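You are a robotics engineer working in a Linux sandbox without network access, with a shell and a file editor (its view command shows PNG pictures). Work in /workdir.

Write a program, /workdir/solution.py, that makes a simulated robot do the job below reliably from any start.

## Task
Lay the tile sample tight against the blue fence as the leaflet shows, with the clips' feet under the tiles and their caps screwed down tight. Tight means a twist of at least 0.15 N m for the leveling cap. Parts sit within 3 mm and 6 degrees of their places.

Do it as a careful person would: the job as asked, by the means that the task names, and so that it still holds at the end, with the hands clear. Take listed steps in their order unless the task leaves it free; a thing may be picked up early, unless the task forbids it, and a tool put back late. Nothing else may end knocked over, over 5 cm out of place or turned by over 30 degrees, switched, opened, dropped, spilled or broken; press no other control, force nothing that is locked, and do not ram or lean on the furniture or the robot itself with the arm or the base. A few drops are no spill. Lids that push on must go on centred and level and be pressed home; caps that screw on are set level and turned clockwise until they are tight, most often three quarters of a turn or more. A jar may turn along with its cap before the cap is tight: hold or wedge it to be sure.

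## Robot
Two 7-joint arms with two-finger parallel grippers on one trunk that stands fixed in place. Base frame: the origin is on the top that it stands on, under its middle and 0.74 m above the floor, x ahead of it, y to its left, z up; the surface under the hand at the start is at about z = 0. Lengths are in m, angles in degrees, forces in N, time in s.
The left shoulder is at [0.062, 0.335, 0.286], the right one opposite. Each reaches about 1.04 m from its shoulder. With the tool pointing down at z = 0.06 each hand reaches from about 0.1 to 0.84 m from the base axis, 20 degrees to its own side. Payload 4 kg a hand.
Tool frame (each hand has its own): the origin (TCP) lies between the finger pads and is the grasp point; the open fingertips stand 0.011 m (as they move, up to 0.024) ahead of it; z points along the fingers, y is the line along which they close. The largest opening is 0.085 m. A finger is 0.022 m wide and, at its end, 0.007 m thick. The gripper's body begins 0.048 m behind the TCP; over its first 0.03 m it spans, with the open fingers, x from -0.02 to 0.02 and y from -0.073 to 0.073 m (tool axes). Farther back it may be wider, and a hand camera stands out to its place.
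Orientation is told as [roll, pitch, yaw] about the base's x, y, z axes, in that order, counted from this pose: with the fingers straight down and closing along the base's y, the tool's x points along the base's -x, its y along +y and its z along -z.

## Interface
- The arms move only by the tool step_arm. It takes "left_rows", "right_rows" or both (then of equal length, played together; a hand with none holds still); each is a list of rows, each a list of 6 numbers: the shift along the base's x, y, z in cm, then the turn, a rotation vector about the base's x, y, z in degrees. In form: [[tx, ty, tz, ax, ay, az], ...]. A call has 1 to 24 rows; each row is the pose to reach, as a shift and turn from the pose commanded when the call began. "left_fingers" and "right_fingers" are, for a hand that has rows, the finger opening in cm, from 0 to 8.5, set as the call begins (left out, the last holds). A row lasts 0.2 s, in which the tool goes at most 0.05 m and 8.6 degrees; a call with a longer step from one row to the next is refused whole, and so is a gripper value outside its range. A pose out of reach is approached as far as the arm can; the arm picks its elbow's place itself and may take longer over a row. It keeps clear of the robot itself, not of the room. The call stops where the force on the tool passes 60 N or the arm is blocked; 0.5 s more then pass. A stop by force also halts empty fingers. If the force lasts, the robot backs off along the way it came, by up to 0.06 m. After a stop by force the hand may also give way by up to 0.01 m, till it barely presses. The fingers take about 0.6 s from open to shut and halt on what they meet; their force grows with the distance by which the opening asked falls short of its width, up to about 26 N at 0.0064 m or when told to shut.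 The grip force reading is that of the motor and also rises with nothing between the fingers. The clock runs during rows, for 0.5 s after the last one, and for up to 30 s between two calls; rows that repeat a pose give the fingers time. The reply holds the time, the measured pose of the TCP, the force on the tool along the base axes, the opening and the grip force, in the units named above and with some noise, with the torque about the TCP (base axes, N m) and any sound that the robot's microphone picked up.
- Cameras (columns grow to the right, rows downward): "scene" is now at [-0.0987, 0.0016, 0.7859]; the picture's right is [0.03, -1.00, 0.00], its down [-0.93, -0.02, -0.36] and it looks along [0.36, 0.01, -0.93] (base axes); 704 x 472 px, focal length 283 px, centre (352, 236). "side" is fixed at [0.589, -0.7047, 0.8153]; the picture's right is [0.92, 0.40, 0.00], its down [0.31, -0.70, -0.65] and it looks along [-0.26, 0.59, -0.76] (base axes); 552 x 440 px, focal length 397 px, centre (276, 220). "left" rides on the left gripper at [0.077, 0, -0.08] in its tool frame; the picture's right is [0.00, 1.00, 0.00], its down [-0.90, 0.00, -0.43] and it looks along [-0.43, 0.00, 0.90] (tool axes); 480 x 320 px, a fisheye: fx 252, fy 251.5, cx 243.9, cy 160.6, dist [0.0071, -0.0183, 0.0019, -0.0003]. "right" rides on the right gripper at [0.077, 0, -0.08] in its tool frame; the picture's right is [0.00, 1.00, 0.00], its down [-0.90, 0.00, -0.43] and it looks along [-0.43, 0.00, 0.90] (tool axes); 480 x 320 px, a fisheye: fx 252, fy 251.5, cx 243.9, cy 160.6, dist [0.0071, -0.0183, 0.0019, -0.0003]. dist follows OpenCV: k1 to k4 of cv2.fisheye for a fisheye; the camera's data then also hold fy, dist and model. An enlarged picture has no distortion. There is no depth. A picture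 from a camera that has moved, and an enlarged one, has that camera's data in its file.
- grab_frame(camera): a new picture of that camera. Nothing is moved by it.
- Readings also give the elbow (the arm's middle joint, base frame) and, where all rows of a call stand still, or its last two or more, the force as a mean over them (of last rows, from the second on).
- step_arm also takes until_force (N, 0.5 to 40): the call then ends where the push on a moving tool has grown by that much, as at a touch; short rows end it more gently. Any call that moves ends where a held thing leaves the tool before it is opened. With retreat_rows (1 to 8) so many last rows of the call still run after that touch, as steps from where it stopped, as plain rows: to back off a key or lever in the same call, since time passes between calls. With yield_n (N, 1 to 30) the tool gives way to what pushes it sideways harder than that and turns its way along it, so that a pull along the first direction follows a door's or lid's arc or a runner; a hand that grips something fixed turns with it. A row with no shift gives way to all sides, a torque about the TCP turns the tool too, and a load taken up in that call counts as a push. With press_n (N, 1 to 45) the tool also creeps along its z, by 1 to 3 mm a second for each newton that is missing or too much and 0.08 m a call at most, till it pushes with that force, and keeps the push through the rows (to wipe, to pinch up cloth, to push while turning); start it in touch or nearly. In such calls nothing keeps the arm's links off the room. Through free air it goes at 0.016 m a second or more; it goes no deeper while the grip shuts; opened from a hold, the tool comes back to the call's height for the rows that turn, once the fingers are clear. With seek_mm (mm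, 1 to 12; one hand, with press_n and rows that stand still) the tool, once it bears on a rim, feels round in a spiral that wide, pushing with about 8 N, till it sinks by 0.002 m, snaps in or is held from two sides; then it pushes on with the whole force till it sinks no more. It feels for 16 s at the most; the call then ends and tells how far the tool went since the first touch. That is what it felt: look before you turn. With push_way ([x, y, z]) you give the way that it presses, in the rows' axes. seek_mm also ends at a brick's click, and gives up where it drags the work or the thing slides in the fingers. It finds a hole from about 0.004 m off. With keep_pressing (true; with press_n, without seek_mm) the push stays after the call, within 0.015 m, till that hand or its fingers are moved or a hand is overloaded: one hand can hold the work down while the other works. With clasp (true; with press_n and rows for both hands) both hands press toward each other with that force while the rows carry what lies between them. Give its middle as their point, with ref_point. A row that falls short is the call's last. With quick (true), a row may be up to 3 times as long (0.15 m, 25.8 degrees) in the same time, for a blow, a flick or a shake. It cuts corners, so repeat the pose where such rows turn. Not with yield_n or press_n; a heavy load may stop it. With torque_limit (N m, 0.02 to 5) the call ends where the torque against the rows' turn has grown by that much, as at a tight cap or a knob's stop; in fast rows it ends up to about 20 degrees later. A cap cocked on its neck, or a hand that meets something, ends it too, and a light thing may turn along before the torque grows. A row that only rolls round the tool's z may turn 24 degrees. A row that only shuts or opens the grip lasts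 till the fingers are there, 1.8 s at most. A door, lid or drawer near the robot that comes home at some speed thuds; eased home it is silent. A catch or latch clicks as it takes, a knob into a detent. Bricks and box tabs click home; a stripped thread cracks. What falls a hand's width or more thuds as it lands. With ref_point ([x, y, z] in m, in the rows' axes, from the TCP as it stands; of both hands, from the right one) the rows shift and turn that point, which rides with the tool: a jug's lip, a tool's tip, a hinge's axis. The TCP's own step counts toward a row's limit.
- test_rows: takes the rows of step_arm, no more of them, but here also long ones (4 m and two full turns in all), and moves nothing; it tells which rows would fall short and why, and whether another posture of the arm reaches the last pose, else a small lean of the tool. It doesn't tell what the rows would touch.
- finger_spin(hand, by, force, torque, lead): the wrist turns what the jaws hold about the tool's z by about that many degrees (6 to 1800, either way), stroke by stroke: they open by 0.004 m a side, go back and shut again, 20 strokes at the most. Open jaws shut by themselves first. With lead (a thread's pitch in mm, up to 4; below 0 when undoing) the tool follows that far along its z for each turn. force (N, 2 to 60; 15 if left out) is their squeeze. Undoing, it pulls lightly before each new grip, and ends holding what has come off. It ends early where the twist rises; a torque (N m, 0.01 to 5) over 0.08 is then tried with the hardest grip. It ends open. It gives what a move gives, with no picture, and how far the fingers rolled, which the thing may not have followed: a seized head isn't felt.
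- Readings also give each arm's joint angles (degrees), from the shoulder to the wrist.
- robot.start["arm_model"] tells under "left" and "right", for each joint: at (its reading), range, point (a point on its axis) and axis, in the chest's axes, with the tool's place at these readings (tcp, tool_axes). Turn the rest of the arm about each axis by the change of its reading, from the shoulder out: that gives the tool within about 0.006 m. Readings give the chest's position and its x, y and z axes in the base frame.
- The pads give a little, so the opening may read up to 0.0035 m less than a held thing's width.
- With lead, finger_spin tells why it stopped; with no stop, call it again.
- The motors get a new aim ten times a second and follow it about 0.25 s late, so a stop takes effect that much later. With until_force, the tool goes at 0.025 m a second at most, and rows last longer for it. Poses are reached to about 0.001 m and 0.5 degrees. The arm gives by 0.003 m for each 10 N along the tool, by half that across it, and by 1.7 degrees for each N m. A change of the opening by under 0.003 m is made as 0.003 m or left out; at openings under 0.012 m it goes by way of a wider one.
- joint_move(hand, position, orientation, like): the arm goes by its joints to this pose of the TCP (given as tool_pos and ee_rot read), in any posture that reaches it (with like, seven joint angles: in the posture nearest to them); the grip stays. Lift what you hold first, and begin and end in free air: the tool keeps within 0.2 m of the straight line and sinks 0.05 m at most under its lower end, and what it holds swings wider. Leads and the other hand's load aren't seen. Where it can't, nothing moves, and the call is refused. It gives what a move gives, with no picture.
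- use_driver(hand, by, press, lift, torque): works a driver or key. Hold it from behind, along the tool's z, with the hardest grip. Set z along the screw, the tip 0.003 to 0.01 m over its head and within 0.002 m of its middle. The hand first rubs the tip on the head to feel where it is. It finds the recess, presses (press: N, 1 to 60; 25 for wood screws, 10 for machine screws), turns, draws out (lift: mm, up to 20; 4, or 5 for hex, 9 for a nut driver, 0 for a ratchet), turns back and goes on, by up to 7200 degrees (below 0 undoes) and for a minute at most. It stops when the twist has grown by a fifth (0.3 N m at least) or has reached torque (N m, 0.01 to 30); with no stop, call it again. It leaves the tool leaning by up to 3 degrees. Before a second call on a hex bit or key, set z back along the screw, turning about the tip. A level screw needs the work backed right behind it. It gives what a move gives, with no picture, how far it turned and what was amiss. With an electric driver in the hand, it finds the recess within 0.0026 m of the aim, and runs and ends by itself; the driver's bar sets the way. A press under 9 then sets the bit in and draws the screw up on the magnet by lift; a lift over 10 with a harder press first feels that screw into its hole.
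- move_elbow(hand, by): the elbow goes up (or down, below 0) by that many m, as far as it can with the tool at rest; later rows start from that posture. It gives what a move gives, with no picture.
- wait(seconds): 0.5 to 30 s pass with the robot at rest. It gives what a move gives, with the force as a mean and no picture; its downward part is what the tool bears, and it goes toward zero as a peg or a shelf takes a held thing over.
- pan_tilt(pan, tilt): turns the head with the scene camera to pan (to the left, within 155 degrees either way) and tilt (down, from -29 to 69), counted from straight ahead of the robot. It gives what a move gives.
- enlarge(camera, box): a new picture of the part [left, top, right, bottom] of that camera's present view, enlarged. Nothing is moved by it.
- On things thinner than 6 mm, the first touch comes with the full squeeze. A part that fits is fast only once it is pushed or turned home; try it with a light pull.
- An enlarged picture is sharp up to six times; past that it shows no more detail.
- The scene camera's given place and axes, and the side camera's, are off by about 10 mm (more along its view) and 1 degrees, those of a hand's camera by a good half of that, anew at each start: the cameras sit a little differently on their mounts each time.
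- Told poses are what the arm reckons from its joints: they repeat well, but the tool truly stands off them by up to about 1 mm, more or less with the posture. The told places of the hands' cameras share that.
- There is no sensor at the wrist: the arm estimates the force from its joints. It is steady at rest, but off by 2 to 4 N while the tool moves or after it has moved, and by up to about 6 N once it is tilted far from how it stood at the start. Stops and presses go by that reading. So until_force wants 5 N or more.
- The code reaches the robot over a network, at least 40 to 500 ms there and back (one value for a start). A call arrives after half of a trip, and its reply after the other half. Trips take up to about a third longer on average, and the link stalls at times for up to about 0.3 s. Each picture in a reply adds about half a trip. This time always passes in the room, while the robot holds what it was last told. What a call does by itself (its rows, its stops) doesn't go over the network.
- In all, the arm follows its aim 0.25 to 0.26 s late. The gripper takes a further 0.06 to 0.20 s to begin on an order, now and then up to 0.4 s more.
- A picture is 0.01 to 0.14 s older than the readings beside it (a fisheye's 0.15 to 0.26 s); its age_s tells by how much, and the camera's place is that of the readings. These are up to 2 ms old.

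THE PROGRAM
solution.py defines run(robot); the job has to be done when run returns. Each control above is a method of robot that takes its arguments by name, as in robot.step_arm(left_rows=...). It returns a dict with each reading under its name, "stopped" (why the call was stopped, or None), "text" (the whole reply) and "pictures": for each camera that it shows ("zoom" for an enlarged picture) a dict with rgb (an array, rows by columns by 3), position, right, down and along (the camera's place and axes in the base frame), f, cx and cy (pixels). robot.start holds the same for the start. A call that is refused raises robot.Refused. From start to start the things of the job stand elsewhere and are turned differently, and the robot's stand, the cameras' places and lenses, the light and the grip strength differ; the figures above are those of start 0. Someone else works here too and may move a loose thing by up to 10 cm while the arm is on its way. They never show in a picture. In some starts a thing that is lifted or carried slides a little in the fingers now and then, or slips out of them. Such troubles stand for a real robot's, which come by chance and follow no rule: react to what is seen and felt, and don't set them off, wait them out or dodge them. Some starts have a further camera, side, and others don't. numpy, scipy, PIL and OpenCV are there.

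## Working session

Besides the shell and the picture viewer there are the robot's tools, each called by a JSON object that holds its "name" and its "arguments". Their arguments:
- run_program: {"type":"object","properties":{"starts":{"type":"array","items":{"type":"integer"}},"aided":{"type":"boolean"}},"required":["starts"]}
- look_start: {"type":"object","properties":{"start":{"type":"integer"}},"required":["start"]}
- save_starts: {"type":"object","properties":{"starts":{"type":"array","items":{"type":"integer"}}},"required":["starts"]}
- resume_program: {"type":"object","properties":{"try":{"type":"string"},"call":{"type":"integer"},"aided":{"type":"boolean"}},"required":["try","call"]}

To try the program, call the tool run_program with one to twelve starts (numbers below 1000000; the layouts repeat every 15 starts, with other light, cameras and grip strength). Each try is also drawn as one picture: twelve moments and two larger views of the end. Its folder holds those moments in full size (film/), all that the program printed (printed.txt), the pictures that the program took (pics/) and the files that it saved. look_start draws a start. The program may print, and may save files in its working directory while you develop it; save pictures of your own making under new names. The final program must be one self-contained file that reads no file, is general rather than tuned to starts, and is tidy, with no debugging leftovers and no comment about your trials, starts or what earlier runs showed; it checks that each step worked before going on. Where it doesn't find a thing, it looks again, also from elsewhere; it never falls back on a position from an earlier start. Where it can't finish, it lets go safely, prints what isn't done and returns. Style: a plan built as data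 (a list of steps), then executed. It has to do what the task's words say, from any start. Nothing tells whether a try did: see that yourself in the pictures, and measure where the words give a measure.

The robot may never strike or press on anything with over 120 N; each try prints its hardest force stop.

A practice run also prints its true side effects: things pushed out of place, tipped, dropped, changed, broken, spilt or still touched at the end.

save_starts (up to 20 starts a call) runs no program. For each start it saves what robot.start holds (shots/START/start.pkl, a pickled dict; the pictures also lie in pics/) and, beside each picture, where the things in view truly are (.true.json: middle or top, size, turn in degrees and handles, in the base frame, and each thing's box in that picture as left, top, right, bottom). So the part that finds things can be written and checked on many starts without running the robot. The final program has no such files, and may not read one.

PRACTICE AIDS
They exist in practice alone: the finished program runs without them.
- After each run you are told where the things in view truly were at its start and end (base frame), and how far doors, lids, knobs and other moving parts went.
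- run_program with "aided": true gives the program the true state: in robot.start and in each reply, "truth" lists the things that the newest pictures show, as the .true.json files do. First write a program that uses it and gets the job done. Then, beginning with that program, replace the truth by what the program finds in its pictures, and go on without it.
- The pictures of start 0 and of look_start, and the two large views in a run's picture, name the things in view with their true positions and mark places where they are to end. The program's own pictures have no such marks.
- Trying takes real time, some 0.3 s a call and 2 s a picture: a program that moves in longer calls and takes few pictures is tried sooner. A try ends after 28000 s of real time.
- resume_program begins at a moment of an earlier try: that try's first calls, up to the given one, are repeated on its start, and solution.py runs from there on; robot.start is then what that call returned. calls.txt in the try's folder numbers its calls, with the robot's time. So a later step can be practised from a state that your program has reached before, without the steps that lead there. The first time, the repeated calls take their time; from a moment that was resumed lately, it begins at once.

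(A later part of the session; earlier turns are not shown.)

View /workdir/v/a.png

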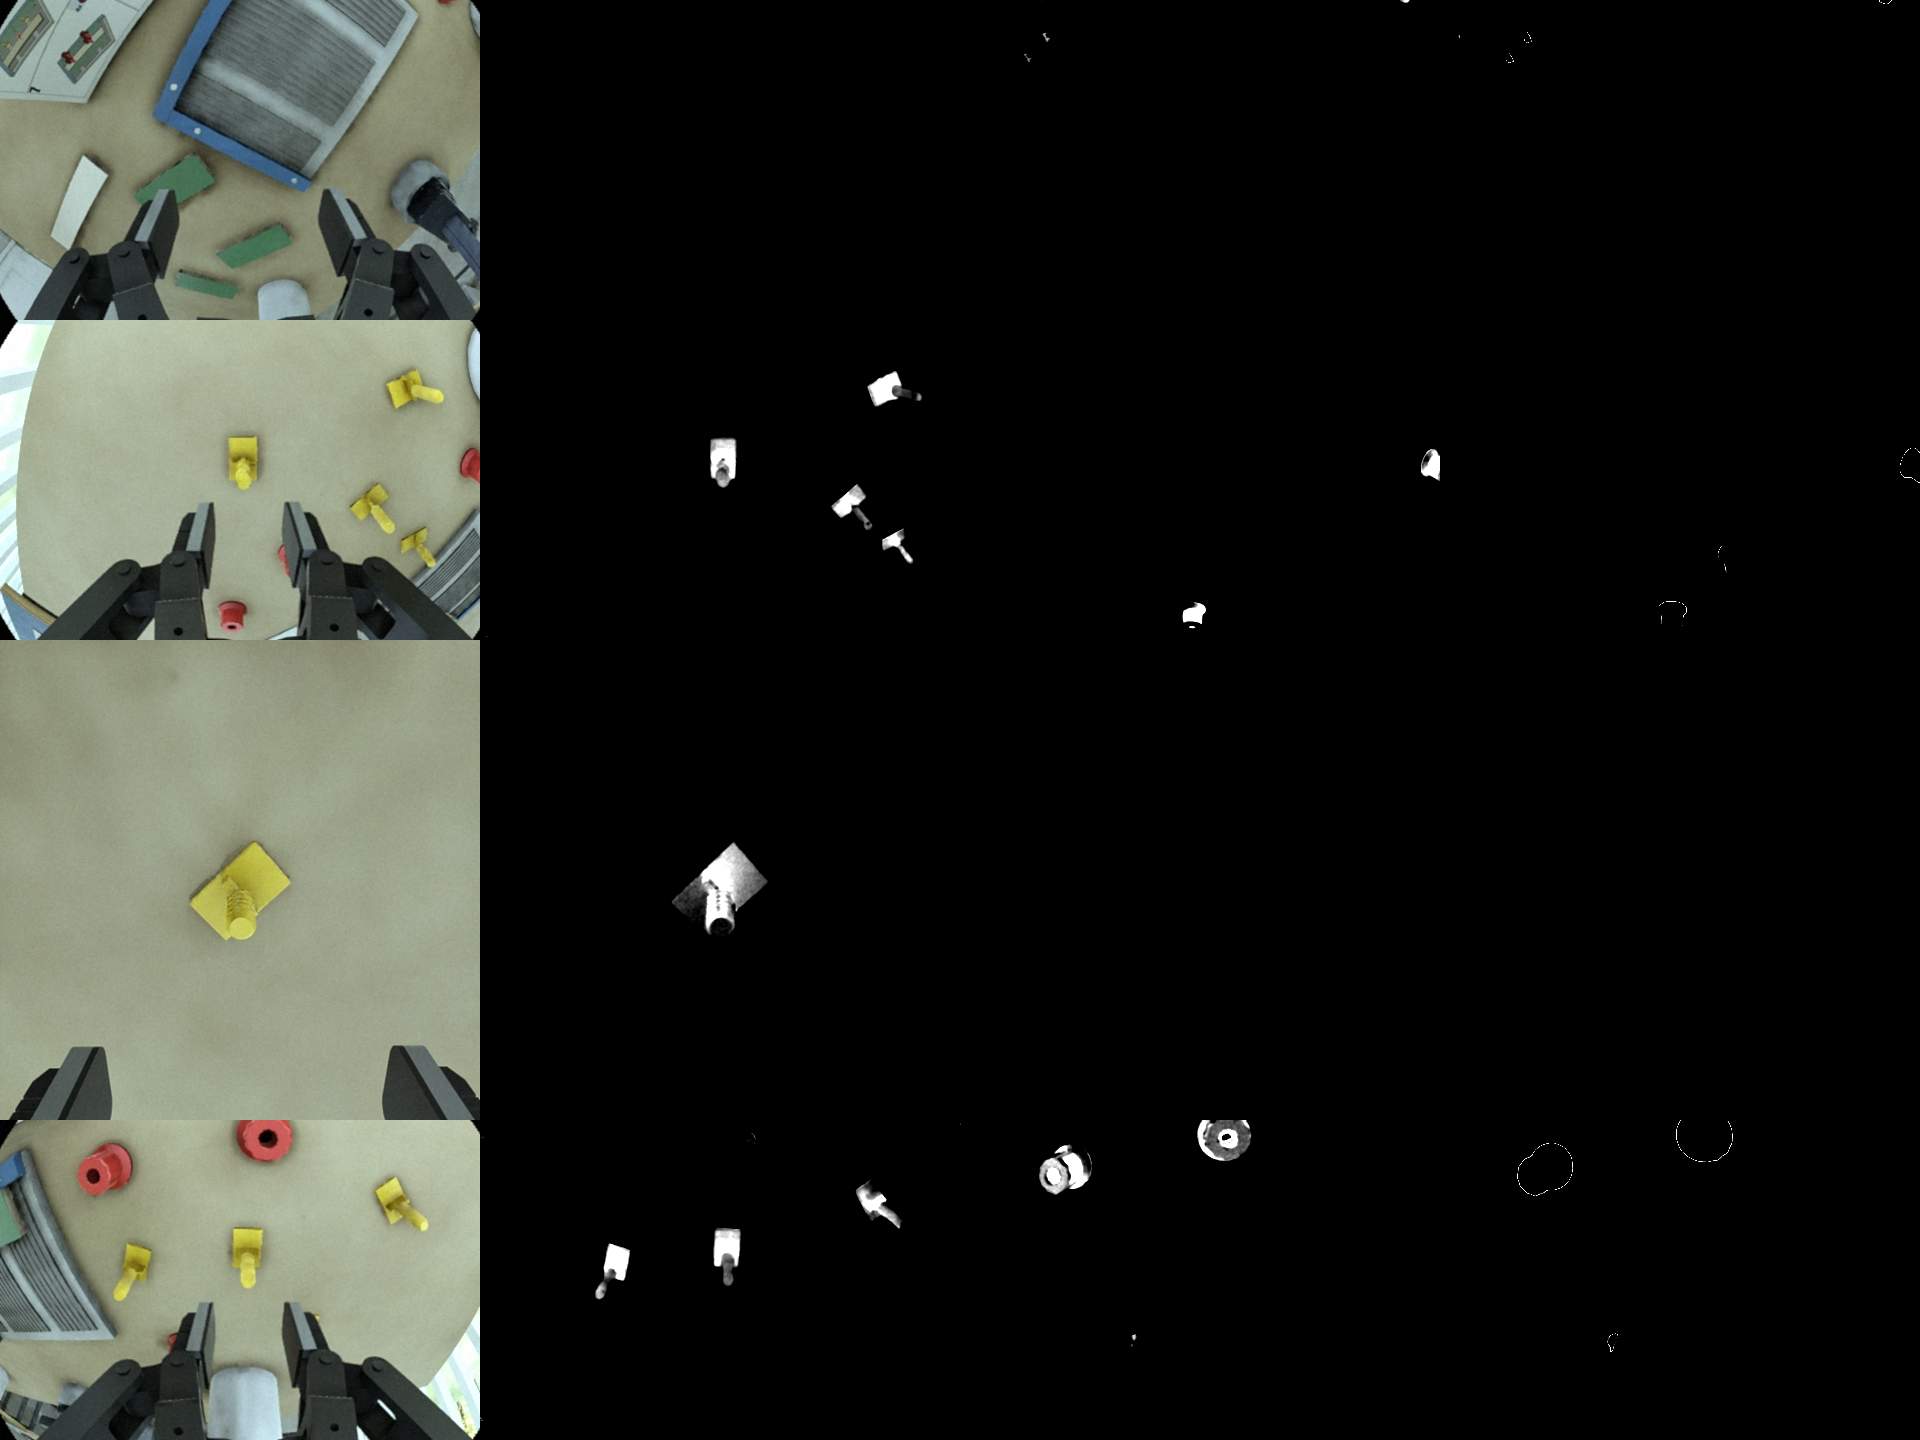

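```bash
cd /workdir && wc -l src/*.py && cat src/10_geometry.py src/20_vision.py
```

```text
   285 src/10_geometry.py
   547 src/20_vision.py
   274 src/30_room.py
   175 src/40_arm.py
   322 src/50_bench.py
   432 src/60_handling.py
   305 src/70_job.py
    79 src/80_run.py
  2419 total
"""Lays the tile sample of the leaflet against the blue fence and screws the leveling caps tight.

Lengths are in metres, angles in degrees, and poses are 4 x 4 matrices in the robot's base frame.
The board's own frame has its origin on the table under the fence's inner corner, x pointing out
from the back fence and y along it. A part's frame has its origin in the middle of its underside.
"""
import collections
import contextlib
import copy
import functools
import itertools
from dataclasses import dataclass, replace

import cv2
import numpy as np
from scipy.optimize import least_squares
from scipy.spatial import cKDTree
from scipy.spatial.transform import Rotation


class Trouble(Exception):
    """A step can't be done."""


# ---------------------------------------------------------------------------------------- poses

def shift(x=0.0, y=0.0, z=0.0):
    pose = np.eye(4)
    pose[:3, 3] = x, y, z
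    return pose


def turn(x=0.0, y=0.0, z=0.0):
    """The turn by a rotation vector."""
    pose = np.eye(4)
    pose[:3, :3] = Rotation.from_rotvec([x, y, z], degrees=True).as_matrix()
    return pose


def turn_vector(pose):
    return Rotation.from_matrix(pose[:3, :3]).as_rotvec(degrees=True)


def flat(x, y, z=0.0, yaw=0.0):
    return shift(x, y, z) @ turn(z=yaw)


def placed(pose, position):
    """The same orientation at another position."""
    pose = pose.copy()
    pose[:3, 3] = position
    return pose


def apply(pose, points):
    return np.asarray(points, float) @ pose[:3, :3].T + pose[:3, 3]


def heading(pose):
    return np.degrees(np.arctan2(pose[1, 0], pose[0, 0]))


def lean(pose):
    """How far the pose's z axis is from the plumb line."""
    return np.degrees(np.arccos(min(1.0, abs(pose[2, 2]))))


def tipping(pose):
    """The level rotation vector that tips the plumb line onto the pose's z axis."""
    axis = np.cross([0, 0, 1], pose[:3, 2])
    return axis / max(np.linalg.norm(axis), 1e-9) * lean(pose)


def wrap(angle, period=360.0):
    return (angle + period / 2) % period - period / 2


def aligned(pose, period, yaw=0.0):
    """The pose turned by whole periods till its heading is nearest to `yaw`."""
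    return pose @ turn(z=yaw - heading(pose) + wrap(heading(pose) - yaw, period))


def apart(a, b):
    """Distance of two poses seen from above."""
    return np.linalg.norm(a[:2, 3] - b[:2, 3])


inv = np.linalg.inv
UP = np.array([0.0, 0.0, 1.0])
DOWN = np.diag([-1.0, 1.0, -1.0, 1.0])      # the tool pointing down, closing along y


# --------------------------------------------------------------------------------------- shapes

def box(xs, ys, zs):
    return np.array(list(itertools.product(xs, ys, zs)), float)


def corners(bounds):
    return box(*np.transpose(bounds))


def lathe(*rings, sides=24):
    """The corners of a round body, from (radius, height) pairs."""
    a = np.arange(sides) * 2 * np.pi / sides
    return np.vstack([np.c_[r * np.cos(a), r * np.sin(a), np.full(sides, z)] for r, z in rings])


def spread(low, high, step):
    return np.linspace(low, high, int(np.ceil((high - low) / step - 1e-6)) + 1)


def filled(xs, ys, zs, step):
    """Points that fill a box."""
    return box(*(spread(low, high, step) for low, high in (xs, ys, zs)))


def post(radius, low, high, step):
    """Points on an upright cylinder."""
    sides = max(8, int(2 * np.pi * radius / step))
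    return lathe(*((radius, z) for z in spread(low, high, step)), sides=sides)


@dataclass(eq=False)
class Kind:
    """What the parts of one kind have in common."""
    name: str
    colour: str
    size: tuple             # extent along its x, y and z
    pieces: list            # convex bodies whose outline shows in its colour
    cloud: np.ndarray       # points on it, to keep the hand clear of it
    width: float            # what the fingers read when they hold it
    opening: float          # how far the fingers open to take it
    grip_height: float      # where the middle of the pads should lie
    collar: float           # the fingertips stay above this height
    period: float           # the turn about z after which it looks the same
    veiled: tuple = ()      # (low corner, high corner) of a region that other things hide

    @property
    def is_tile(self):
        return self.name.endswith("tile")

    @property
    def middle(self):
        return np.array([0.0, 0.0, self.size[2] / 2])

    @property
    def bounds(self):
        x, y, z = self.size
        return np.array([[-x / 2, -y / 2, 0.0], [x / 2, y / 2, z]])

    @property
    def hull(self):
        return corners(self.bounds) if self.is_tile else np.vstack(self.pieces)

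    def grounded(self, pose):
        """The pose at the height where the part just touches the table."""
        return shift(z=-apply(pose, self.hull)[:, 2].min()) @ pose


def tile_kind(colour, length, glazed):
    xs, ys = (-0.025, 0.025), (-length / 2, length / 2)
    glaze = box((-0.0249, 0.0249), (-glazed / 2, glazed / 2), [0.010])
    return Kind(colour + " tile", colour, (0.05, length, 0.010), [glaze],
                filled(xs, ys, (0.002, 0.010), 0.009), 0.0496, 0.068, 0.005, 0.0015, 180)


GREEN = tile_kind("green", 0.125, 0.122)        # spacer lugs stand out at its ends
CREAM = tile_kind("cream", 0.250, 0.2496)
CLIP = Kind("clip", "yellow", (0.036, 0.022, 0.046),
            [box((-0.0178, 0.0178), (-0.0109, 0.0109), (0.0, 0.0023)),
             box((-0.001, 0.001), (-0.009, 0.009), (0.002, 0.014)),
             lathe((0.005, 0.014), (0.005, 0.043), (0.0035, 0.046))],
            np.vstack([filled((-0.018, 0.018), (-0.011, 0.011), (0.002, 0.002), 0.008),
                       post(0.005, 0.008, 0.046, 0.007)]),
            0.0097, 0.034, 0.036, 0.016, 180)
CAP = Kind("cap", "red", (0.036, 0.036, 0.028),
           [lathe((0.018, 0.0), (0.018, 0.0035), (0.013, 0.008)),
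            lathe((0.0127, 0.007), (0.0127, 0.027), (0.0118, 0.028))],
           np.vstack([post(0.018, 0.004, 0.004, 0.007), post(0.0135, 0.007, 0.028, 0.007)]),
           0.0263, 0.048, 0.022, 0.0105, 15)
KINDS = (GREEN, CREAM, CLIP, CAP)

# What shows of a clip between two tiles, and of one with a tile on one side only.
STEM = replace(CLIP, pieces=CLIP.pieces[2:], veiled=((-1, -1, -1), (1, 1, 0.016)))
HALF_CLIP = replace(CLIP, pieces=[box((0.0, 0.0178), (-0.0109, 0.0109), (0.0, 0.0023)), CLIP.pieces[2]],
                    veiled=((-1, -1, -1), (0.009, 1, 0.016)))


@dataclass(eq=False)
class Part:
    kind: Kind
    pose: np.ndarray
    drift: np.ndarray = None        # its velocity, if it is still rolling or creeping on
    time: float = 0.0               # the moment at which it then has this pose

    def advance(self, time):
        """Moves the pose on, or back, to that moment."""
        if self.drift is not None:
            self.pose, self.time = shift(*self.drift * (time - self.time)) @ self.pose, time

    @property
    def middle(self):
        return apply(self.pose, self.kind.middle)

    @property
    def cloud(self):
        return apply(self.pose, self.kind.cloud)

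    @property
    def bodies(self):
        """Convex bodies that cover it."""
        kind = self.kind
        return [apply(self.pose, b[::max(1, len(b) // 24)]) for b in ([kind.hull] if kind.is_tile else kind.pieces)]

    @property
    def stands(self):
        """Whether it stands upright on the table itself."""
        return self.pose[2, 2] > 0.9999 and abs(self.pose[2, 3]) < 0.0001


# The board, in its own frame.
BED_TOP, RIB_TOP, FENCE_TOP, TILE_TOP = 0.012, 0.0155, 0.0223, 0.0255
BED = ((-0.020, 0.200), (-0.020, 0.275))
FENCES = [((-0.020, 0.0), (-0.020, 0.275)), ((0.0, 0.200), (-0.020, 0.0))]
SCREWS = np.array([[-0.010, 0.245, FENCE_TOP], [-0.010, 0.025, FENCE_TOP],
                   [0.0375, -0.010, FENCE_TOP], [0.1775, -0.010, FENCE_TOP]])
BOARD_MIDDLE = np.array([0.090, 0.1275, RIB_TOP])


@dataclass(frozen=True)
class Place:
    """Where a part belongs, in the board's frame."""
    kind: Kind
    x: float
    y: float
    z: float

    @property
    def pose(self):
        return shift(self.x, self.y, self.z)


# The sample as the leaflet shows it, in the order of laying.
ROWS, JOINTS, CHANNELS = (0.025, 0.077, 0.129), (0.051, 0.103), (0.0625, 0.1875)
FIRST_ROW, LAST_ROW = ([Place(GREEN, x, y, RIB_TOP) for y in CHANNELS] for x in ROWS[::2])
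MIDDLE_ROW = [Place(CREAM, ROWS[1], 0.125, RIB_TOP)]
FIRST_CLIPS, LAST_CLIPS = ([Place(CLIP, x, y, BED_TOP) for y in CHANNELS] for x in JOINTS)
CAPS = [Place(CAP, x, y, TILE_TOP) for x in JOINTS for y in CHANNELS]
PLACES = FIRST_ROW + FIRST_CLIPS + MIDDLE_ROW + LAST_CLIPS + LAST_ROW + CAPS
NEEDED = collections.Counter(place.kind for place in PLACES)
THREAD_START = 0.035        # the height of a cap's underside where its thread takes
PITCH = 0.0025

# The leaflet, in a frame under the middle of its lower edge, with x pointing out from its face.
LEAFLET_WIDTH, LEAFLET_HEIGHT, LEAFLET_LEAN, LEAFLET_DEPTH = 0.42, 0.265, 0.137, 0.193
LEAFLET_HULL = np.vstack([box((0.0, -LEAFLET_DEPTH), (-0.21, 0.21), [0.0]),
                          box([-LEAFLET_LEAN], (-0.21, 0.21), [LEAFLET_HEIGHT])])


def fingertip(gap):
    """How far the fingertips stand ahead of the tool's origin at this opening."""
    return np.interp(gap, [0.0, 0.012, 0.030, 0.050, 0.070, 0.085],
                     [0.0240, 0.0242, 0.0236, 0.0208, 0.0162, 0.0110])


def hand_boxes(gap):
    """The hand in its tool frame, as (low corner, high corner) pairs.

    The fingers and the palm, which the hand's camera sees, come first."""
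    h, t = gap / 2, fingertip(gap)
    finger = [((-0.011, h, t - 0.038), (0.011, h + 0.007, t)),
              ((-0.008, h, t - 0.033), (0.008, h + 0.014, t - 0.007)),
              ((-0.014, h, t - 0.045), (0.014, h + 0.024, t - 0.032)),
              ((-0.019, h, t - 0.058), (0.019, h + 0.032, t - 0.044)),
              ((-0.019, min(h, 0.02), -0.100), (0.019, 0.066 + 0.2 * h, t - 0.060))]
    mirrored = [((low[0], -high[1], low[2]), (high[0], -low[1], high[2])) for low, high in finger]
    body = [((-0.020, -0.040, -0.080), (0.020, 0.040, -0.049)),
            ((-0.038, -0.040, -0.130), (0.038, 0.040, -0.070)),
            ((-0.055, -0.020, -0.122), (0.097, 0.020, -0.080)),
            ((-0.045, -0.047, -0.172), (0.080, 0.047, -0.128))]
    return np.array(finger + mirrored + body)


BOXES_IN_SIGHT = 11


# --------------------------------------------------------------------------------------- vision

USUAL_TABLE_COLOUR = np.array([119.0, 105.0, 83.0])


def ramp(value, low, high):
    return np.clip((value - low) / (high - low), 0, 1).astype(np.float32)


def core(tint):
    """Blur spreads a strong tint. This is one where it has about half of its strength nearby, or more."""
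    return ramp(tint / np.maximum(cv2.dilate(tint, np.ones((5, 5), np.uint8)), 1e-3), 0.2, 0.6)


def nudge(change, about):
    """The small motion [x, y, z, rotation vector] about a point."""
    return shift(*(about + change[:3])) @ turn(*change[3:]) @ shift(*-np.asarray(about))


class View:
    """A picture and the camera that took it. The camera sits on a carrier, a hand or the head."""

    def __init__(self, picture, carrier, told=None, time=0.0):
        self.rgb = picture["rgb"].astype(np.float32)
        self.carrier = carrier
        self.time = time - picture.get("age_s", 0.0)
        self.told = self.told_pose(picture) if told is None else told
        self.focal = np.array([picture["f"], picture.get("fy", picture["f"])], float)
        self.centre = np.array([picture["cx"], picture["cy"]], float) - 0.5
        self.dist = picture.get("dist")
        self.clear = np.ones(self.rgb.shape[:2], np.float32)
        self.set_table_colour(USUAL_TABLE_COLOUR)
        self.correct(np.eye(4))

    @staticmethod
    def told_pose(picture):
        pose = shift(*picture["position"])
        u, _, v = np.linalg.svd(np.array([picture["right"], picture["down"], picture["along"]]).T)
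        pose[:3, :3] = u @ v
        return pose

    def set_table_colour(self, colour):
        self.table_colour, self.maps = colour, {}
        return colour

    def correct(self, mount):
        """Allows for the camera's error of mounting, a small motion in the carrier's frame."""
        self.pose = self.carrier @ mount @ inv(self.carrier) @ self.told
        self.origin = self.pose[:3, 3]
        return self

    def bend(self, angle):
        return 1 + sum(k * angle ** (2 * i + 2) for i, k in enumerate(self.dist))

    def project(self, points):
        local = (np.asarray(points, float) - self.origin) @ self.pose[:3, :3]
        if self.dist is None:
            return local[..., :2] / np.maximum(local[..., 2:], 1e-3) * self.focal + self.centre
        radius = np.maximum(np.linalg.norm(local[..., :2], axis=-1, keepdims=True), 1e-9)
        angle = np.minimum(np.arctan2(radius, local[..., 2:]), 1.5)
        return local[..., :2] * angle * self.bend(angle) / radius * self.focal + self.centre

    def on_plane(self, pixels, z):
        """Where the rays through these pixels meet the height z."""
        m = (np.asarray(pixels, float) - self.centre) / self.focal
        depth = np.ones(m.shape[:-1] + (1,))
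        if self.dist is not None:
            angle = radius = np.maximum(np.linalg.norm(m, axis=-1, keepdims=True), 1e-9)
            for _ in range(6):
                angle = radius / self.bend(angle)
            m, depth = m * np.sin(angle) / radius, np.cos(angle)
        rays = np.concatenate([m, depth], -1) @ self.pose[:3, :3].T
        return self.origin + rays * (z - self.origin[2]) / np.minimum(rays[..., 2:], -1e-3)

    def frame(self, point, half):
        """A box inside the picture that reaches `half` pixels round a point, if it can."""
        size = np.array(self.rgb.shape[1::-1])
        half = np.minimum(half, size / 2)
        middle = np.clip(self.project(point), half, size - half)
        return np.r_[middle - half, middle + half].round().astype(int).tolist()

    def read(self, image, pixels):
        """The image's values at these pixels; zero outside the picture."""
        shape = pixels.shape[:-1]
        grid = np.clip(pixels, -9, 9000).astype(np.float32).reshape(-1, shape[-1], 2)
        if len(grid) > 30000:
            grid = grid.reshape(shape[0], -1, 2)
        values = cv2.remap(image, grid[..., 0], grid[..., 1], cv2.INTER_LINEAR)
        return values.reshape(shape + image.shape[2:])

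    def silhouette(self, bodies, grow=0):
        """The mask of the pixels that these convex bodies cover."""
        mask = np.zeros(self.clear.shape, np.uint8)
        for body in bodies:
            a, b = np.triu_indices(len(body))
            mix = np.linspace(0, 1, 7)[:, None, None]
            points = (mix * body[a] + (1 - mix) * body[b]).reshape(-1, 3)
            points = points[(points - self.origin) @ self.pose[:3, 2] > 0.01]
< truncated lines 396-561 >
...e
    in_sight: float = 0.0       # share of the outline that is in sight

    @property
    def good(self):
        return self.agreement > 0.6 and self.in_sight > 0.4


def fit(views, kind, pose, freedoms=ON_A_LEVEL, doubt=0.008):
    """Moves a part's model till its outline lies on the edges in the pictures.

    Each row of `freedoms` is a motion that the part may have made, at its usual size, about its
    middle and in the base's axes. `doubt` is how far off the outline may be at first."""
    middle = apply(pose, kind.middle)
    amounts = np.zeros(len(freedoms))
    spacing = 0.005 if kind.is_tile else 0.0015

    def moved(values):
        return nudge(values @ freedoms, middle) @ pose

    result = Fit(pose)
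    for reach in np.geomspace(doubt, min(doubt, 0.0012), 6):
        now = moved(amounts)
        rates, misses, close, seen, ends = [], [], [], [], []
        for view in views:
            size = view.scale(middle)
            points, normals = outline(view, kind.pieces, now, spacing)
            if kind.veiled:
                shown = ((points < kind.veiled[0]) | (points > kind.veiled[1])).any(1)
                points, normals = points[shown], normals[shown]
            pixels = view.project(apply(now, points))
            offsets, found, visible = find_edges(view, kind, pixels, normals, max(2, round(reach / size)), size)
            unit = max(1.0, 0.00025 / size)
            rate = [((view.project(apply(moved(amounts + 0.01 * e), points)) - pixels) * normals).sum(1)
                    for e in np.eye(len(amounts))]
            rates.append(np.transpose(rate)[found] * 100 / unit)
            misses.append(offsets[found] / unit)
            close.append((found & (abs(offsets) < max(1.3, 0.0008 / size)))[visible])
            seen.append(visible)
            ends.append(np.trunc(points[visible, 1] / kind.pieces[0][:, 1].max() * 1.001))
        rates, misses = np.vstack(rates), np.concatenate(misses)
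        if len(misses) < 8:
            return Fit(now)
        step = np.zeros(len(amounts))
        for _ in range(8):
            left = misses - rates @ step
            weights = 0.3 / (1 + (left / max(0.5, np.median(abs(left)))) ** 2)
            step = np.linalg.solve((rates.T * weights) @ rates + np.eye(len(step)),
                                   (rates.T * weights) @ misses - amounts)
        amounts = amounts + step
        close, ends = np.concatenate(close), np.concatenate(ends)
        result = Fit(moved(amounts), close.sum() / max(1, len(close)), np.concatenate(seen).mean())
        if kind.is_tile and not any(close[ends == end].sum() > max(3, 0.6 * (ends == end).sum()) for end in (-1, 1)):
            result.agreement = 0.0      # the long sides alone don't tell where a tile is
    return result


class Patch:
    """The largest patch of a kind's colour that a picture shows near a point."""

    WAYS = lathe((1.0, 0.0), sides=12)[:, :2].T

    def __init__(self, view, kind, point):
        self.view, self.scale = view, view.scale(point)
        mask = (view.likeness(kind.colour) * view.clear > 0.5).astype(np.uint8)
        distance = cv2.distanceTransform(1 - mask, cv2.DIST_L2, 3) * self.scale
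        self.distance = np.minimum(distance, np.where(view.clear > 0.5, 0.03, 0.002)).astype(np.float32)
        labels = cv2.connectedComponents(cv2.morphologyEx(mask, cv2.MORPH_OPEN, np.ones((3, 3), np.uint8)))[1]
        pixels, labels = np.argwhere(labels)[:, ::-1], labels[labels > 0]
        near = np.linalg.norm(pixels - view.project(point), axis=1) * self.scale < 0.025 + kind.size[1] / 4
        own = pixels[labels == np.bincount(labels[near], minlength=1).argmax()]
        self.extent = (own @ self.WAYS).max(0, initial=-np.inf)

    def mismatch(self, bodies):
        """For each set of points, how far it strays from the colour and falls short of covering the patch."""
        pixels = self.view.project(bodies)
        astray = self.view.read(self.distance - 0.002, pixels).mean(1) + 0.002
        return astray + np.maximum(0, self.extent - (pixels @ self.WAYS).max(1)).mean(1) * self.scale / 2


def locate(views, kind, point, climbers=200):
    """Fits a part that lies near a point, in any way, to pictures from several sides.

    Many poses wander toward where they match its patch of colour; the best are fitted to the edges."""
    def mismatch(turns, middles):
        points = (body - kind.middle) @ turns.as_matrix().transpose(0, 2, 1) + middles[:, None]
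        return sum(patch.mismatch(points) for patch in patches) + np.maximum(0, -points[..., 2].min(1) - 0.002)

    def checked(pose):
        """Each picture may be off a little by itself."""
        fits = [fit([view], kind, pose, ANY_WAY[:3] / 8, doubt=0.002) for view in views]
        return Fit(pose, np.mean([f.agreement for f in fits]), np.mean([f.in_sight for f in fits]))

    random, patches = np.random.default_rng(0), [Patch(view, kind, point) for view in views]
    inner = filled(*np.transpose(kind.pieces[0][[0, -1]]), 0.025) if kind.is_tile else kind.cloud[::3]
    body = np.vstack([inner] + [piece[::1 + 2 * (len(piece) > 8)] for piece in kind.pieces])
    turns = Rotation.from_rotvec(random.uniform(-np.pi, np.pi, (climbers, 3)) * (UP if kind.is_tile else 1))
    middles = point + random.normal(0, kind.size[1] / 5, (climbers, 3)) * [1, 1, 0.1]
    best = mismatch(turns, middles)
    for size in np.geomspace(1, 0.05, 150):
        steps = random.normal(0, size, (2, climbers, 3)) * (random.random((2, climbers, 3)) < 0.5)
        new_turns = Rotation.from_rotvec(steps[0] * (0.2 if kind.is_tile else 0.7)) * turns
        new_middles = middles + steps[1] * 0.012
        new = mismatch(new_turns, new_middles)
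        turns = Rotation.from_quat(np.where((new < best)[:, None], new_turns.as_quat(), turns.as_quat()))
        middles, best = np.where((new < best)[:, None], new_middles, middles), np.minimum(new, best)
    poses = []
    for i in np.argsort(best)[:climbers // 3]:
        pose = shift(*middles[i]) @ turn(*turns[i].as_rotvec(degrees=True)) @ shift(*-kind.middle)
        if len(poses) < 5 and all(cKDTree(apply(p, body)).query(apply(pose, body))[0].max() > 0.008 for p in poses):
            poses.append(pose)
    fits = [checked(fit(views, kind, pose, ANY_WAY, doubt=0.004).pose) for pose in poses]
    fits += [] if kind.is_tile else [checked(fit(views, kind, find_lying(views[0], kind, point).pose).pose)]
    return max(fits, key=lambda f: f.agreement * f.in_sight)


def colour_share(view, part):
    """The share of the part's silhouette that shows its colour."""
    mask = view.silhouette(part.bodies) * view.clear
    return (view.likeness(part.kind.colour) * mask).sum() / max(1.0, mask.sum())


def find_board(view):
    """The board's rough pose from its L of blue fences, or None."""
    top = TopView(view, (0.3, 0.0), 0.75, FENCE_TOP, cell=0.005)
    about_middle = [tuple(np.subtract(r, m) for r, m in zip(fence, BOARD_MIDDLE)) for fence in FENCES]
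    for x, y, yaw in top.match("blue", about_middle, np.arange(0, 360, 3), 0.6):
        return flat(x, y, 0, yaw) @ shift(*-BOARD_MIDDLE[:2])
    return None


def find_screws(view, board):
    """The fence's white screws in a picture, as (index, pixel) pairs."""
    blue = (view.likeness("blue") > 0.5).astype(np.uint8)
    contours, nesting = cv2.findContours(blue, cv2.RETR_CCOMP, cv2.CHAIN_APPROX_NONE)
    spots = []
    for contour, links in zip(contours, nesting[0] if contours else []):
        if links[3] < 0 or len(contour) < 8:
            continue
        across = np.ptp(view.on_plane(contour[:, 0], FENCE_TOP), axis=0)[:2]
        mask = cv2.drawContours(np.zeros_like(blue), [contour], -1, 1, -1)
        red = view.rgb[..., 0]
        low = np.median(red[cv2.dilate(mask, np.ones((5, 5), np.uint8)) > mask])
        high = red[mask > 0].max()
        if across.min() > 0.004 and across.max() < 0.018 and high > low + 35:
            moments = cv2.moments(mask * np.clip((red - low) / (high - low) - 0.2, 0, 0.6))
            spots.append([moments["m10"] / moments["m00"], moments["m01"] / moments["m00"]])
    if not spots:
        return []
    errors = view.on_plane(spots, FENCE_TOP)[:, None, :2] - apply(board, SCREWS)[:, :2]
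    near = errors[np.linalg.norm(errors, axis=-1) < (0.05 if len(spots) > 1 else 0.012)]
    groups = [np.argwhere(np.linalg.norm(errors - e, axis=-1) < 0.016) for e in near]
    best = max(groups, key=len, default=[])
    return [(screw, np.array(spots[spot])) for spot, screw in best] if len(best) >= min(2, len(spots)) else []


def solve_mount(sightings, board, pivot, board_is_known=False):
    """A camera's error of mounting and the board's pose, from (view, screws) pairs.

    Returns them and the typical miss, in metres on the board."""
    usual = np.array([0.007] * 3 + [0.8] * 3 + [0.03, 0.03, 3.0]) * np.r_[[1] * 6, [not board_is_known] * 3]

    def unpack(x):
        x = x * usual
        return nudge(x[:6], pivot), board @ flat(x[6], x[7], 0, x[8])

    def misses(x):
        mount, pose = unpack(x)
        screws = apply(pose, SCREWS)
        return np.concatenate([(view.correct(mount).on_plane(pixel, FENCE_TOP) - screws[i])[:2]
                               for view, found in sightings for i, pixel in found])

    x = least_squares(lambda x: np.r_[misses(x) / 0.0004, x / 2], np.zeros(9), loss="soft_l1").x
    return (*unpack(x), np.median(abs(misses(x))))


def table_colour(views, board):
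    """The table's colour as one camera shows it, from a band around the board."""
    band = filled((-0.02, 0.28), (-0.10, 0.36), (0, 0), 0.01)
    band = apply(board, band[(band[:, 0] > 0.24) | (abs(band[:, 1] - BOARD_MIDDLE[1]) > 0.19)])
    colours = np.vstack([v.read(v.rgb * v.clear[..., None], v.project(band)) for v in views])
    colours = colours[(colours[:, 0] > colours[:, 1]) & (colours[:, 1] > 1.08 * colours[:, 2])]
    return np.median(colours, axis=0) if len(colours) > 30 else views[0].table_colour


def find_table(view, board):
    """The corners of the part of the table that the picture shows."""
    middle = apply(board, BOARD_MIDDLE)
    top = TopView(view, middle, 0.9, 0.0, cell=0.008)
    mask = cv2.morphologyEx((top.draw("table") > 0.5).astype(np.uint8), cv2.MORPH_OPEN, np.ones((6, 6)))
    _, labels, stats, _ = cv2.connectedComponentsWithStats(mask)
    large = 1 + np.flatnonzero(stats[1:, cv2.CC_STAT_AREA] > 0.25 * stats[1:, cv2.CC_STAT_AREA].max(initial=0))
    points = np.vstack([top.point(np.argwhere(np.isin(labels, large))[:, ::-1]), middle[:2]])
    return cv2.convexHull(points.astype(np.float32))[:, 0]


def find_leaflet(view, board):
    """The leaflet's pose: where the table shows just outside its outline and not inside it."""
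    def border(margin):
        up = np.linspace(0.05, 0.5, 10)
        sides = [np.c_[-LEAFLET_LEAN * up, np.full(10, s * (LEAFLET_WIDTH / 2 + margin)), LEAFLET_HEIGHT * up]
                 for s in (-1, 1)]
        return np.vstack(sides + [box([margin], np.linspace(-0.2, 0.2, 20), [0.0])])

    places = apply(board, filled((-0.25, -0.02), (-0.15, 0.40), (0, 0), 0.006))
    best = (-np.inf, None)
    for yaw in heading(board) + np.arange(-45, 46, 1.5):
        outer, inner = (view.read(view.likeness("table"),
                                  view.project(places[:, None] + apply(turn(z=yaw), border(m)))).mean(1)
                        for m in (0.007, -0.007))
        score = outer - inner
        if score.max() > best[0]:
            best = (score.max(), flat(*places[score.argmax()], yaw))
    return best[1]


def guess_tiles(view, kind, middle, half):
    top = TopView(view, middle, half, kind.size[2])
    rectangle = tuple((-s / 2, s / 2) for s in kind.size[:2])
    found = top.match(kind.colour, [rectangle], np.arange(0, 180, 5), 0.5)
    return [[flat(x, y, 0, yaw)] for x, y, yaw in itertools.islice(found, 6)]


def colour_spots(view, kind, z):
    """Yields the middle, taken to be at the height z, and the area of each patch of a kind's colour."""
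    mask = (view.likeness(kind.colour) * view.clear > 0.5).astype(np.uint8)
    mask = cv2.morphologyEx(mask, cv2.MORPH_OPEN if kind.is_tile else cv2.MORPH_CLOSE, np.ones((3, 3), np.uint8))
    _, _, stats, middles = cv2.connectedComponentsWithStats(mask)
    for area, pixel in zip(stats[1:, cv2.CC_STAT_AREA], middles[1:]):
        point = view.on_plane(pixel, z)
        yield point, area * view.scale(point) ** 2


def guess_small_parts(view, kind):
    return [[flat(*point[:2], 0, yaw) for yaw in np.arange(0, kind.period, 30)]
            for point, area in colour_spots(view, kind, 0.011) if 0.0003 < area < 0.003]


def find_lying(view, kind, point):
    """Fits a clip or cap that lies on its side on the table, near a point."""
    def on_spot(pose):
        pixels = np.argwhere(view.silhouette(Part(kind, pose).bodies))[:, ::-1]
        return shift(*spot - view.on_plane(pixels.mean(0), spot[2])) @ pose if len(pixels) else pose

    spot = min((spot for spot, area in colour_spots(view, kind, 0.008) if area > 0.0002),
               key=lambda spot: np.linalg.norm(spot - point), default=point)
    fits = []
    for about in np.eye(3)[:2]:
        side = min((kind.grounded(turn(*about * angle) @ shift(*-kind.middle)) for angle in range(90, 115)),
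                   key=lambda pose: apply(pose, kind.middle)[2])
        fits += [fit([view], kind, on_spot(flat(*spot[:2], 0, yaw) @ side), doubt=0.005) for yaw in range(0, 360, 15)]
    return max(fits, key=lambda f: f.agreement * f.in_sight * colour_share(view, Part(kind, f.pose)) ** 2)


def stands_on_table(view, part):
    """Whether the table shows around the part."""
    body = [apply(part.pose, corners(part.kind.bounds))]
    ring = (view.silhouette(body, round(0.016 / view.scale(part.middle))) - view.silhouette(body, 1)) * view.clear
    return (view.likeness("table") * ring).sum() > 0.25 * ring.sum()


def is_gone(view, part):
    """Whether the bare table shows where the part was."""
    pixels = view.project(part.cloud)
    return (view.read(view.likeness("table") * view.clear, pixels) > 0.5).mean() > 0.7


def find_parts(view, middle, half, known):
    """The parts that stand on the table within `half` of a point."""
    parts = []
    for kind in KINDS:
        guesses = guess_tiles(view, kind, middle, half + 0.1) if kind.is_tile else guess_small_parts(view, kind)
        guesses += [[part.pose] for part in known if part.kind is kind]
        for poses in guesses:
            if (np.linalg.norm(poses[0][:2, 3] - middle[:2]) > half
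                    or any(p.kind is kind and apart(p.pose, poses[0]) < 0.02 for p in parts)):
                continue
            best = max((fit([view], kind, pose) for pose in poses), key=lambda f: f.agreement)
            part = Part(kind, best.pose)
            if best.good and colour_share(view, part) > 0.45 and stands_on_table(view, part):
                parts.append(part)
    return parts
```

```bash
cd /workdir && sed -n 95,285p src/20_vision.py
```

```text
        mask = np.zeros(self.clear.shape, np.uint8)
        for body in bodies:
            a, b = np.triu_indices(len(body))
            mix = np.linspace(0, 1, 7)[:, None, None]
            points = (mix * body[a] + (1 - mix) * body[b]).reshape(-1, 3)
            points = points[(points - self.origin) @ self.pose[:3, 2] > 0.01]
            if len(points) > 2:
                pixels = np.clip(self.project(points), -5000, 5000).round().astype(np.int32)
                cv2.fillConvexPoly(mask, cv2.convexHull(pixels), 1)
        return cv2.dilate(mask, np.ones((2 * grow + 1,) * 2, np.uint8))

    def hide(self, bodies, grow=2):
        """Leaves out of all measurements what lies behind these bodies."""
        self.clear = self.clear * (1 - self.silhouette(bodies, grow))
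        return self

    def scale(self, point):
        """The size of a pixel at this point."""
        return np.linalg.norm(point - self.origin) / self.focal[0]

    def without(self, parts):
        """The same picture with these parts left out of all measurements."""
        view = copy.copy(self)
        for part in parts:
            view.hide(part.bodies, int(np.ceil(0.003 / self.scale(part.middle))))
        return view

    def likeness(self, colour):
        """How much each pixel has this colour, from 0 to 1, judged against the table's colour."""
        if not self.maps:
            smooth = cv2.GaussianBlur(self.rgb, (0, 0), 0.7)
            r, g, b = np.moveaxis(smooth / self.table_colour + 0.04, -1, 0)
            total, red, yellow = r + g + b, r - np.maximum(g, b), np.minimum(r, g) - b
            warm, cool = np.log(r / g), np.log(b / g)
            lit = ramp(total, 0.55, 0.8)
            self.maps = {
                "red": ramp(red / total, 0.05, 0.14),
                "yellow": ramp(yellow / total, 0.04, 0.13),
                "green": ramp(-warm, 0.12, 0.20) * ramp(-cool, -0.36, -0.28) * lit,
                "blue": ramp(cool - warm, 0.55, 0.80) * ramp(cool, 0.33, 0.45),
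                "cream": (ramp(total, 3.3, 3.9) * ramp(cool, 0.04, 0.10) * ramp(-cool, -0.34, -0.27)
                          * ramp(warm, -0.22, -0.15)),
                "table": ramp(-abs(warm), -0.09, -0.05) * ramp(-abs(cool), -0.13, -0.08) * lit}
            self.maps["sharp red"] = self.maps["red"] * core(red)
            self.maps["sharp yellow"] = self.maps["yellow"] * core(yellow)
        return self.maps[colour]


class TopView:
    """A square of a level plane, drawn as seen from straight above."""

    def __init__(self, view, middle, half, z, cell=0.004):
        self.view, self.cell = view, cell
        self.corner = np.asarray(middle[:2]) - half
        steps = np.arange(int(2 * half / cell)) * cell
        x, y = np.meshgrid(self.corner[0] + steps, self.corner[1] + steps)
        self.pixels = view.project(np.dstack([x, y, np.full_like(x, z)]))
        self.clear = view.read(view.clear, self.pixels)

    def draw(self, colour):
        return self.view.read(self.view.likeness(colour), self.pixels) * self.clear

    def point(self, cell):
        return self.corner + np.asarray(cell) * self.cell

    def stencil(self, rectangles, yaw, half, grow=0.0):
        """The (x range, y range) rectangles, turned about the middle of a square image."""
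        n = int(half / self.cell)
        image = np.zeros((2 * n + 1,) * 2, np.uint8)
        for xs, ys in rectangles:
            points = box((xs[0] - grow, xs[1] + grow), (ys[0] - grow, ys[1] + grow), [0])
            cells = apply(turn(z=yaw), points[[0, 1, 3, 2]])[:, :2] / self.cell + n
            cv2.fillConvexPoly(image, (cells * 16).round().astype(np.int32), 1, shift=4)
        return image.astype(np.float32)

    def match(self, colour, rectangles, yaws, least):
        """Yields, the best first, the (x, y, yaw) where the rectangles have that colour and
        their surroundings don't."""
        image = self.draw(colour)
        half = max(np.hypot(x, y) for xs, ys in rectangles for x in xs for y in ys) + 0.03

        def mean(kernel):
            kernel = kernel / kernel.sum()
            seen = cv2.filter2D(self.clear, -1, kernel, borderType=cv2.BORDER_CONSTANT)
            total = cv2.filter2D(image, -1, kernel, borderType=cv2.BORDER_CONSTANT)
            return total / np.maximum(seen, 0.6)

        best, best_yaw = np.zeros_like(image), np.zeros_like(image)
        for yaw in yaws if image.sum() > 50 else []:
            inner, near, far = (self.stencil(rectangles, yaw, half, g) for g in (-0.003, 0.002, 0.014))
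            score = mean(inner) - mean(far - near)
            best_yaw[score > best] = yaw
            best = np.maximum(best, score)
        while best.max() > least:
            row, column = np.unravel_index(best.argmax(), best.shape)
            yaw = best_yaw[row, column]
            yield (*self.point([column, row]), yaw)
            taken = self.stencil(rectangles, yaw, half, 0.02)
            rows, columns = np.nonzero(taken)
            best[np.clip(rows + row - len(taken) // 2, 0, len(best) - 1),
                 np.clip(columns + column - len(taken) // 2, 0, len(best) - 1)] = 0


def outline(view, pieces, pose, spacing):
    """Points on the outline of convex pieces, in their own frame, and its normals in the picture."""
    toward = apply(pose, np.vstack(pieces).mean(0)) - view.origin
    aim = Rotation.align_vectors([[0, 0, 1]], [toward])[0].as_matrix()

    def flatten(points):
        local = (apply(pose, points) - view.origin) @ aim.T
        return (local[:, :2] / np.maximum(local[:, 2:], 1e-3)).astype(np.float32)

    rims = [p[cv2.convexHull(flatten(p) * 1000, returnPoints=False)[:, 0]] for p in pieces]
    points, ahead = [], []
    for rim in rims:
        ends = np.roll(rim, -1, 0)
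        lengths = np.linalg.norm(ends - rim, axis=1)
        marks = np.arange(spacing / 2, lengths.sum(), spacing)
        edge = np.searchsorted(np.cumsum(lengths), marks)
        way = (ends - rim)[edge] / lengths[edge, None]
        samples = ends[edge] - way * (np.cumsum(lengths)[edge] - marks)[:, None]
        free = np.ones(len(samples), bool)
        for other in (r for r in rims if r is not rim):
            a = flatten(other)
            side, offset = np.roll(a, -1, 0) - a, flatten(samples)[:, None] - a
            free &= (side[:, 0] * offset[..., 1] - side[:, 1] * offset[..., 0]).min(1) < 0
        points.append(samples[free])
        ahead.append(samples[free] + way[free] * 1e-4)
    points, ahead = np.vstack(points), np.vstack(ahead)
    tangents = view.project(apply(pose, ahead)) - view.project(apply(pose, points))
    tangents /= np.maximum(np.linalg.norm(tangents, axis=1, keepdims=True), 1e-9)
    return points, tangents[:, ::-1] * [1, -1]


def find_edges(view, kind, pixels, normals, reach, size):
    """Looks for the part's edge along each normal, up to `reach` pixels of this size either way.

    Returns the offsets, which points have an edge, and which could be seen at all."""
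    steps = np.arange(-reach - 1.5, reach + 1.6, 0.5)
    lines = pixels[:, None] + steps[None, :, None] * normals[:, None]
    clear = view.read(view.clear, lines) > 0.99
    if kind.is_tile:
        # The glaze is even, so its edge is the first marked change on the way out.
        profile = np.log(view.read(view.rgb, lines) + 25)
        profile = cv2.GaussianBlur(profile, (7, 1), 1.2)
        change = profile[:, 4:] - profile[:, :-4]
        grey = change.mean(-1, keepdims=True)
        slope = np.linalg.norm(2.5 * (change - grey) + 0.6 * grey, axis=-1) * clear[:, 4:]
        strong = slope >= np.maximum(0.07, 0.35 * slope.max(1, keepdims=True))
        strong &= np.maximum.accumulate(view.read(view.likeness(kind.colour), lines), axis=1)[:, :-4] > 0.3
    else:
        tint = view.likeness(kind.colour if size > 0.002 else "sharp " + kind.colour)
        profile = cv2.GaussianBlur(view.read(tint, lines), (5, 1), 0.8)
        slope = (profile[:, :-4] - profile[:, 4:]) * clear[:, 4:]
        rank = slope * np.exp(-0.5 * (steps[2:-2] / (reach + 1)) ** 2)
        strong = (slope > 0.25) & (rank >= 0.85 * rank.max(1, keepdims=True))
    peak = strong[:, 1:-1] & (slope[:, 1:-1] >= slope[:, :-2]) & (slope[:, 1:-1] > slope[:, 2:])
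    at, row = peak.argmax(1) + 1, np.arange(len(pixels))
    before, top, after = (slope[row, at + d] for d in (-1, 0, 1))
    offsets = steps[at + 2] + 0.25 * (before - after) / np.minimum(before - 2 * top + after, -1e-6)
    seen = clear[:, len(steps) // 2 - 3:len(steps) // 2 + 4].all(1)
    return offsets, peak.any(1) & clear[row, at] & clear[row, np.minimum(at + 6, len(steps) - 1)], seen


ON_A_LEVEL = np.diag([0.01, 0.01, 0.0, 0.0, 0.0, 15.0])[[0, 1, 5]]
ANY_WAY = np.diag([0.005, 0.005, 0.005, 10.0, 10.0, 10.0])


@dataclass
class Fit:
    pose: np.ndarray
    agreement: float = 0.0      # share of the outline in sight that lies on an edge
    in_sight: float = 0.0       # share of the outline that is in sight

    @property
    def good(self):
        return self.agreement > 0.6 and self.in_sight > 0.4


def fit(views, kind, pose, freedoms=ON_A_LEVEL, doubt=0.008):
    """Moves a part's model till its outline lies on the edges in the pictures.

    Each row of `freedoms` is a motion that the part may have made, at its usual size, about its
    middle and in the base's axes. `doubt` is how far off the outline may be at first."""
    middle = apply(pose, kind.middle)
    amounts = np.zeros(len(freedoms))
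    spacing = 0.005 if kind.is_tile else 0.0015

    def moved(values):
        return nudge(values @ freedoms, middle) @ pose
```

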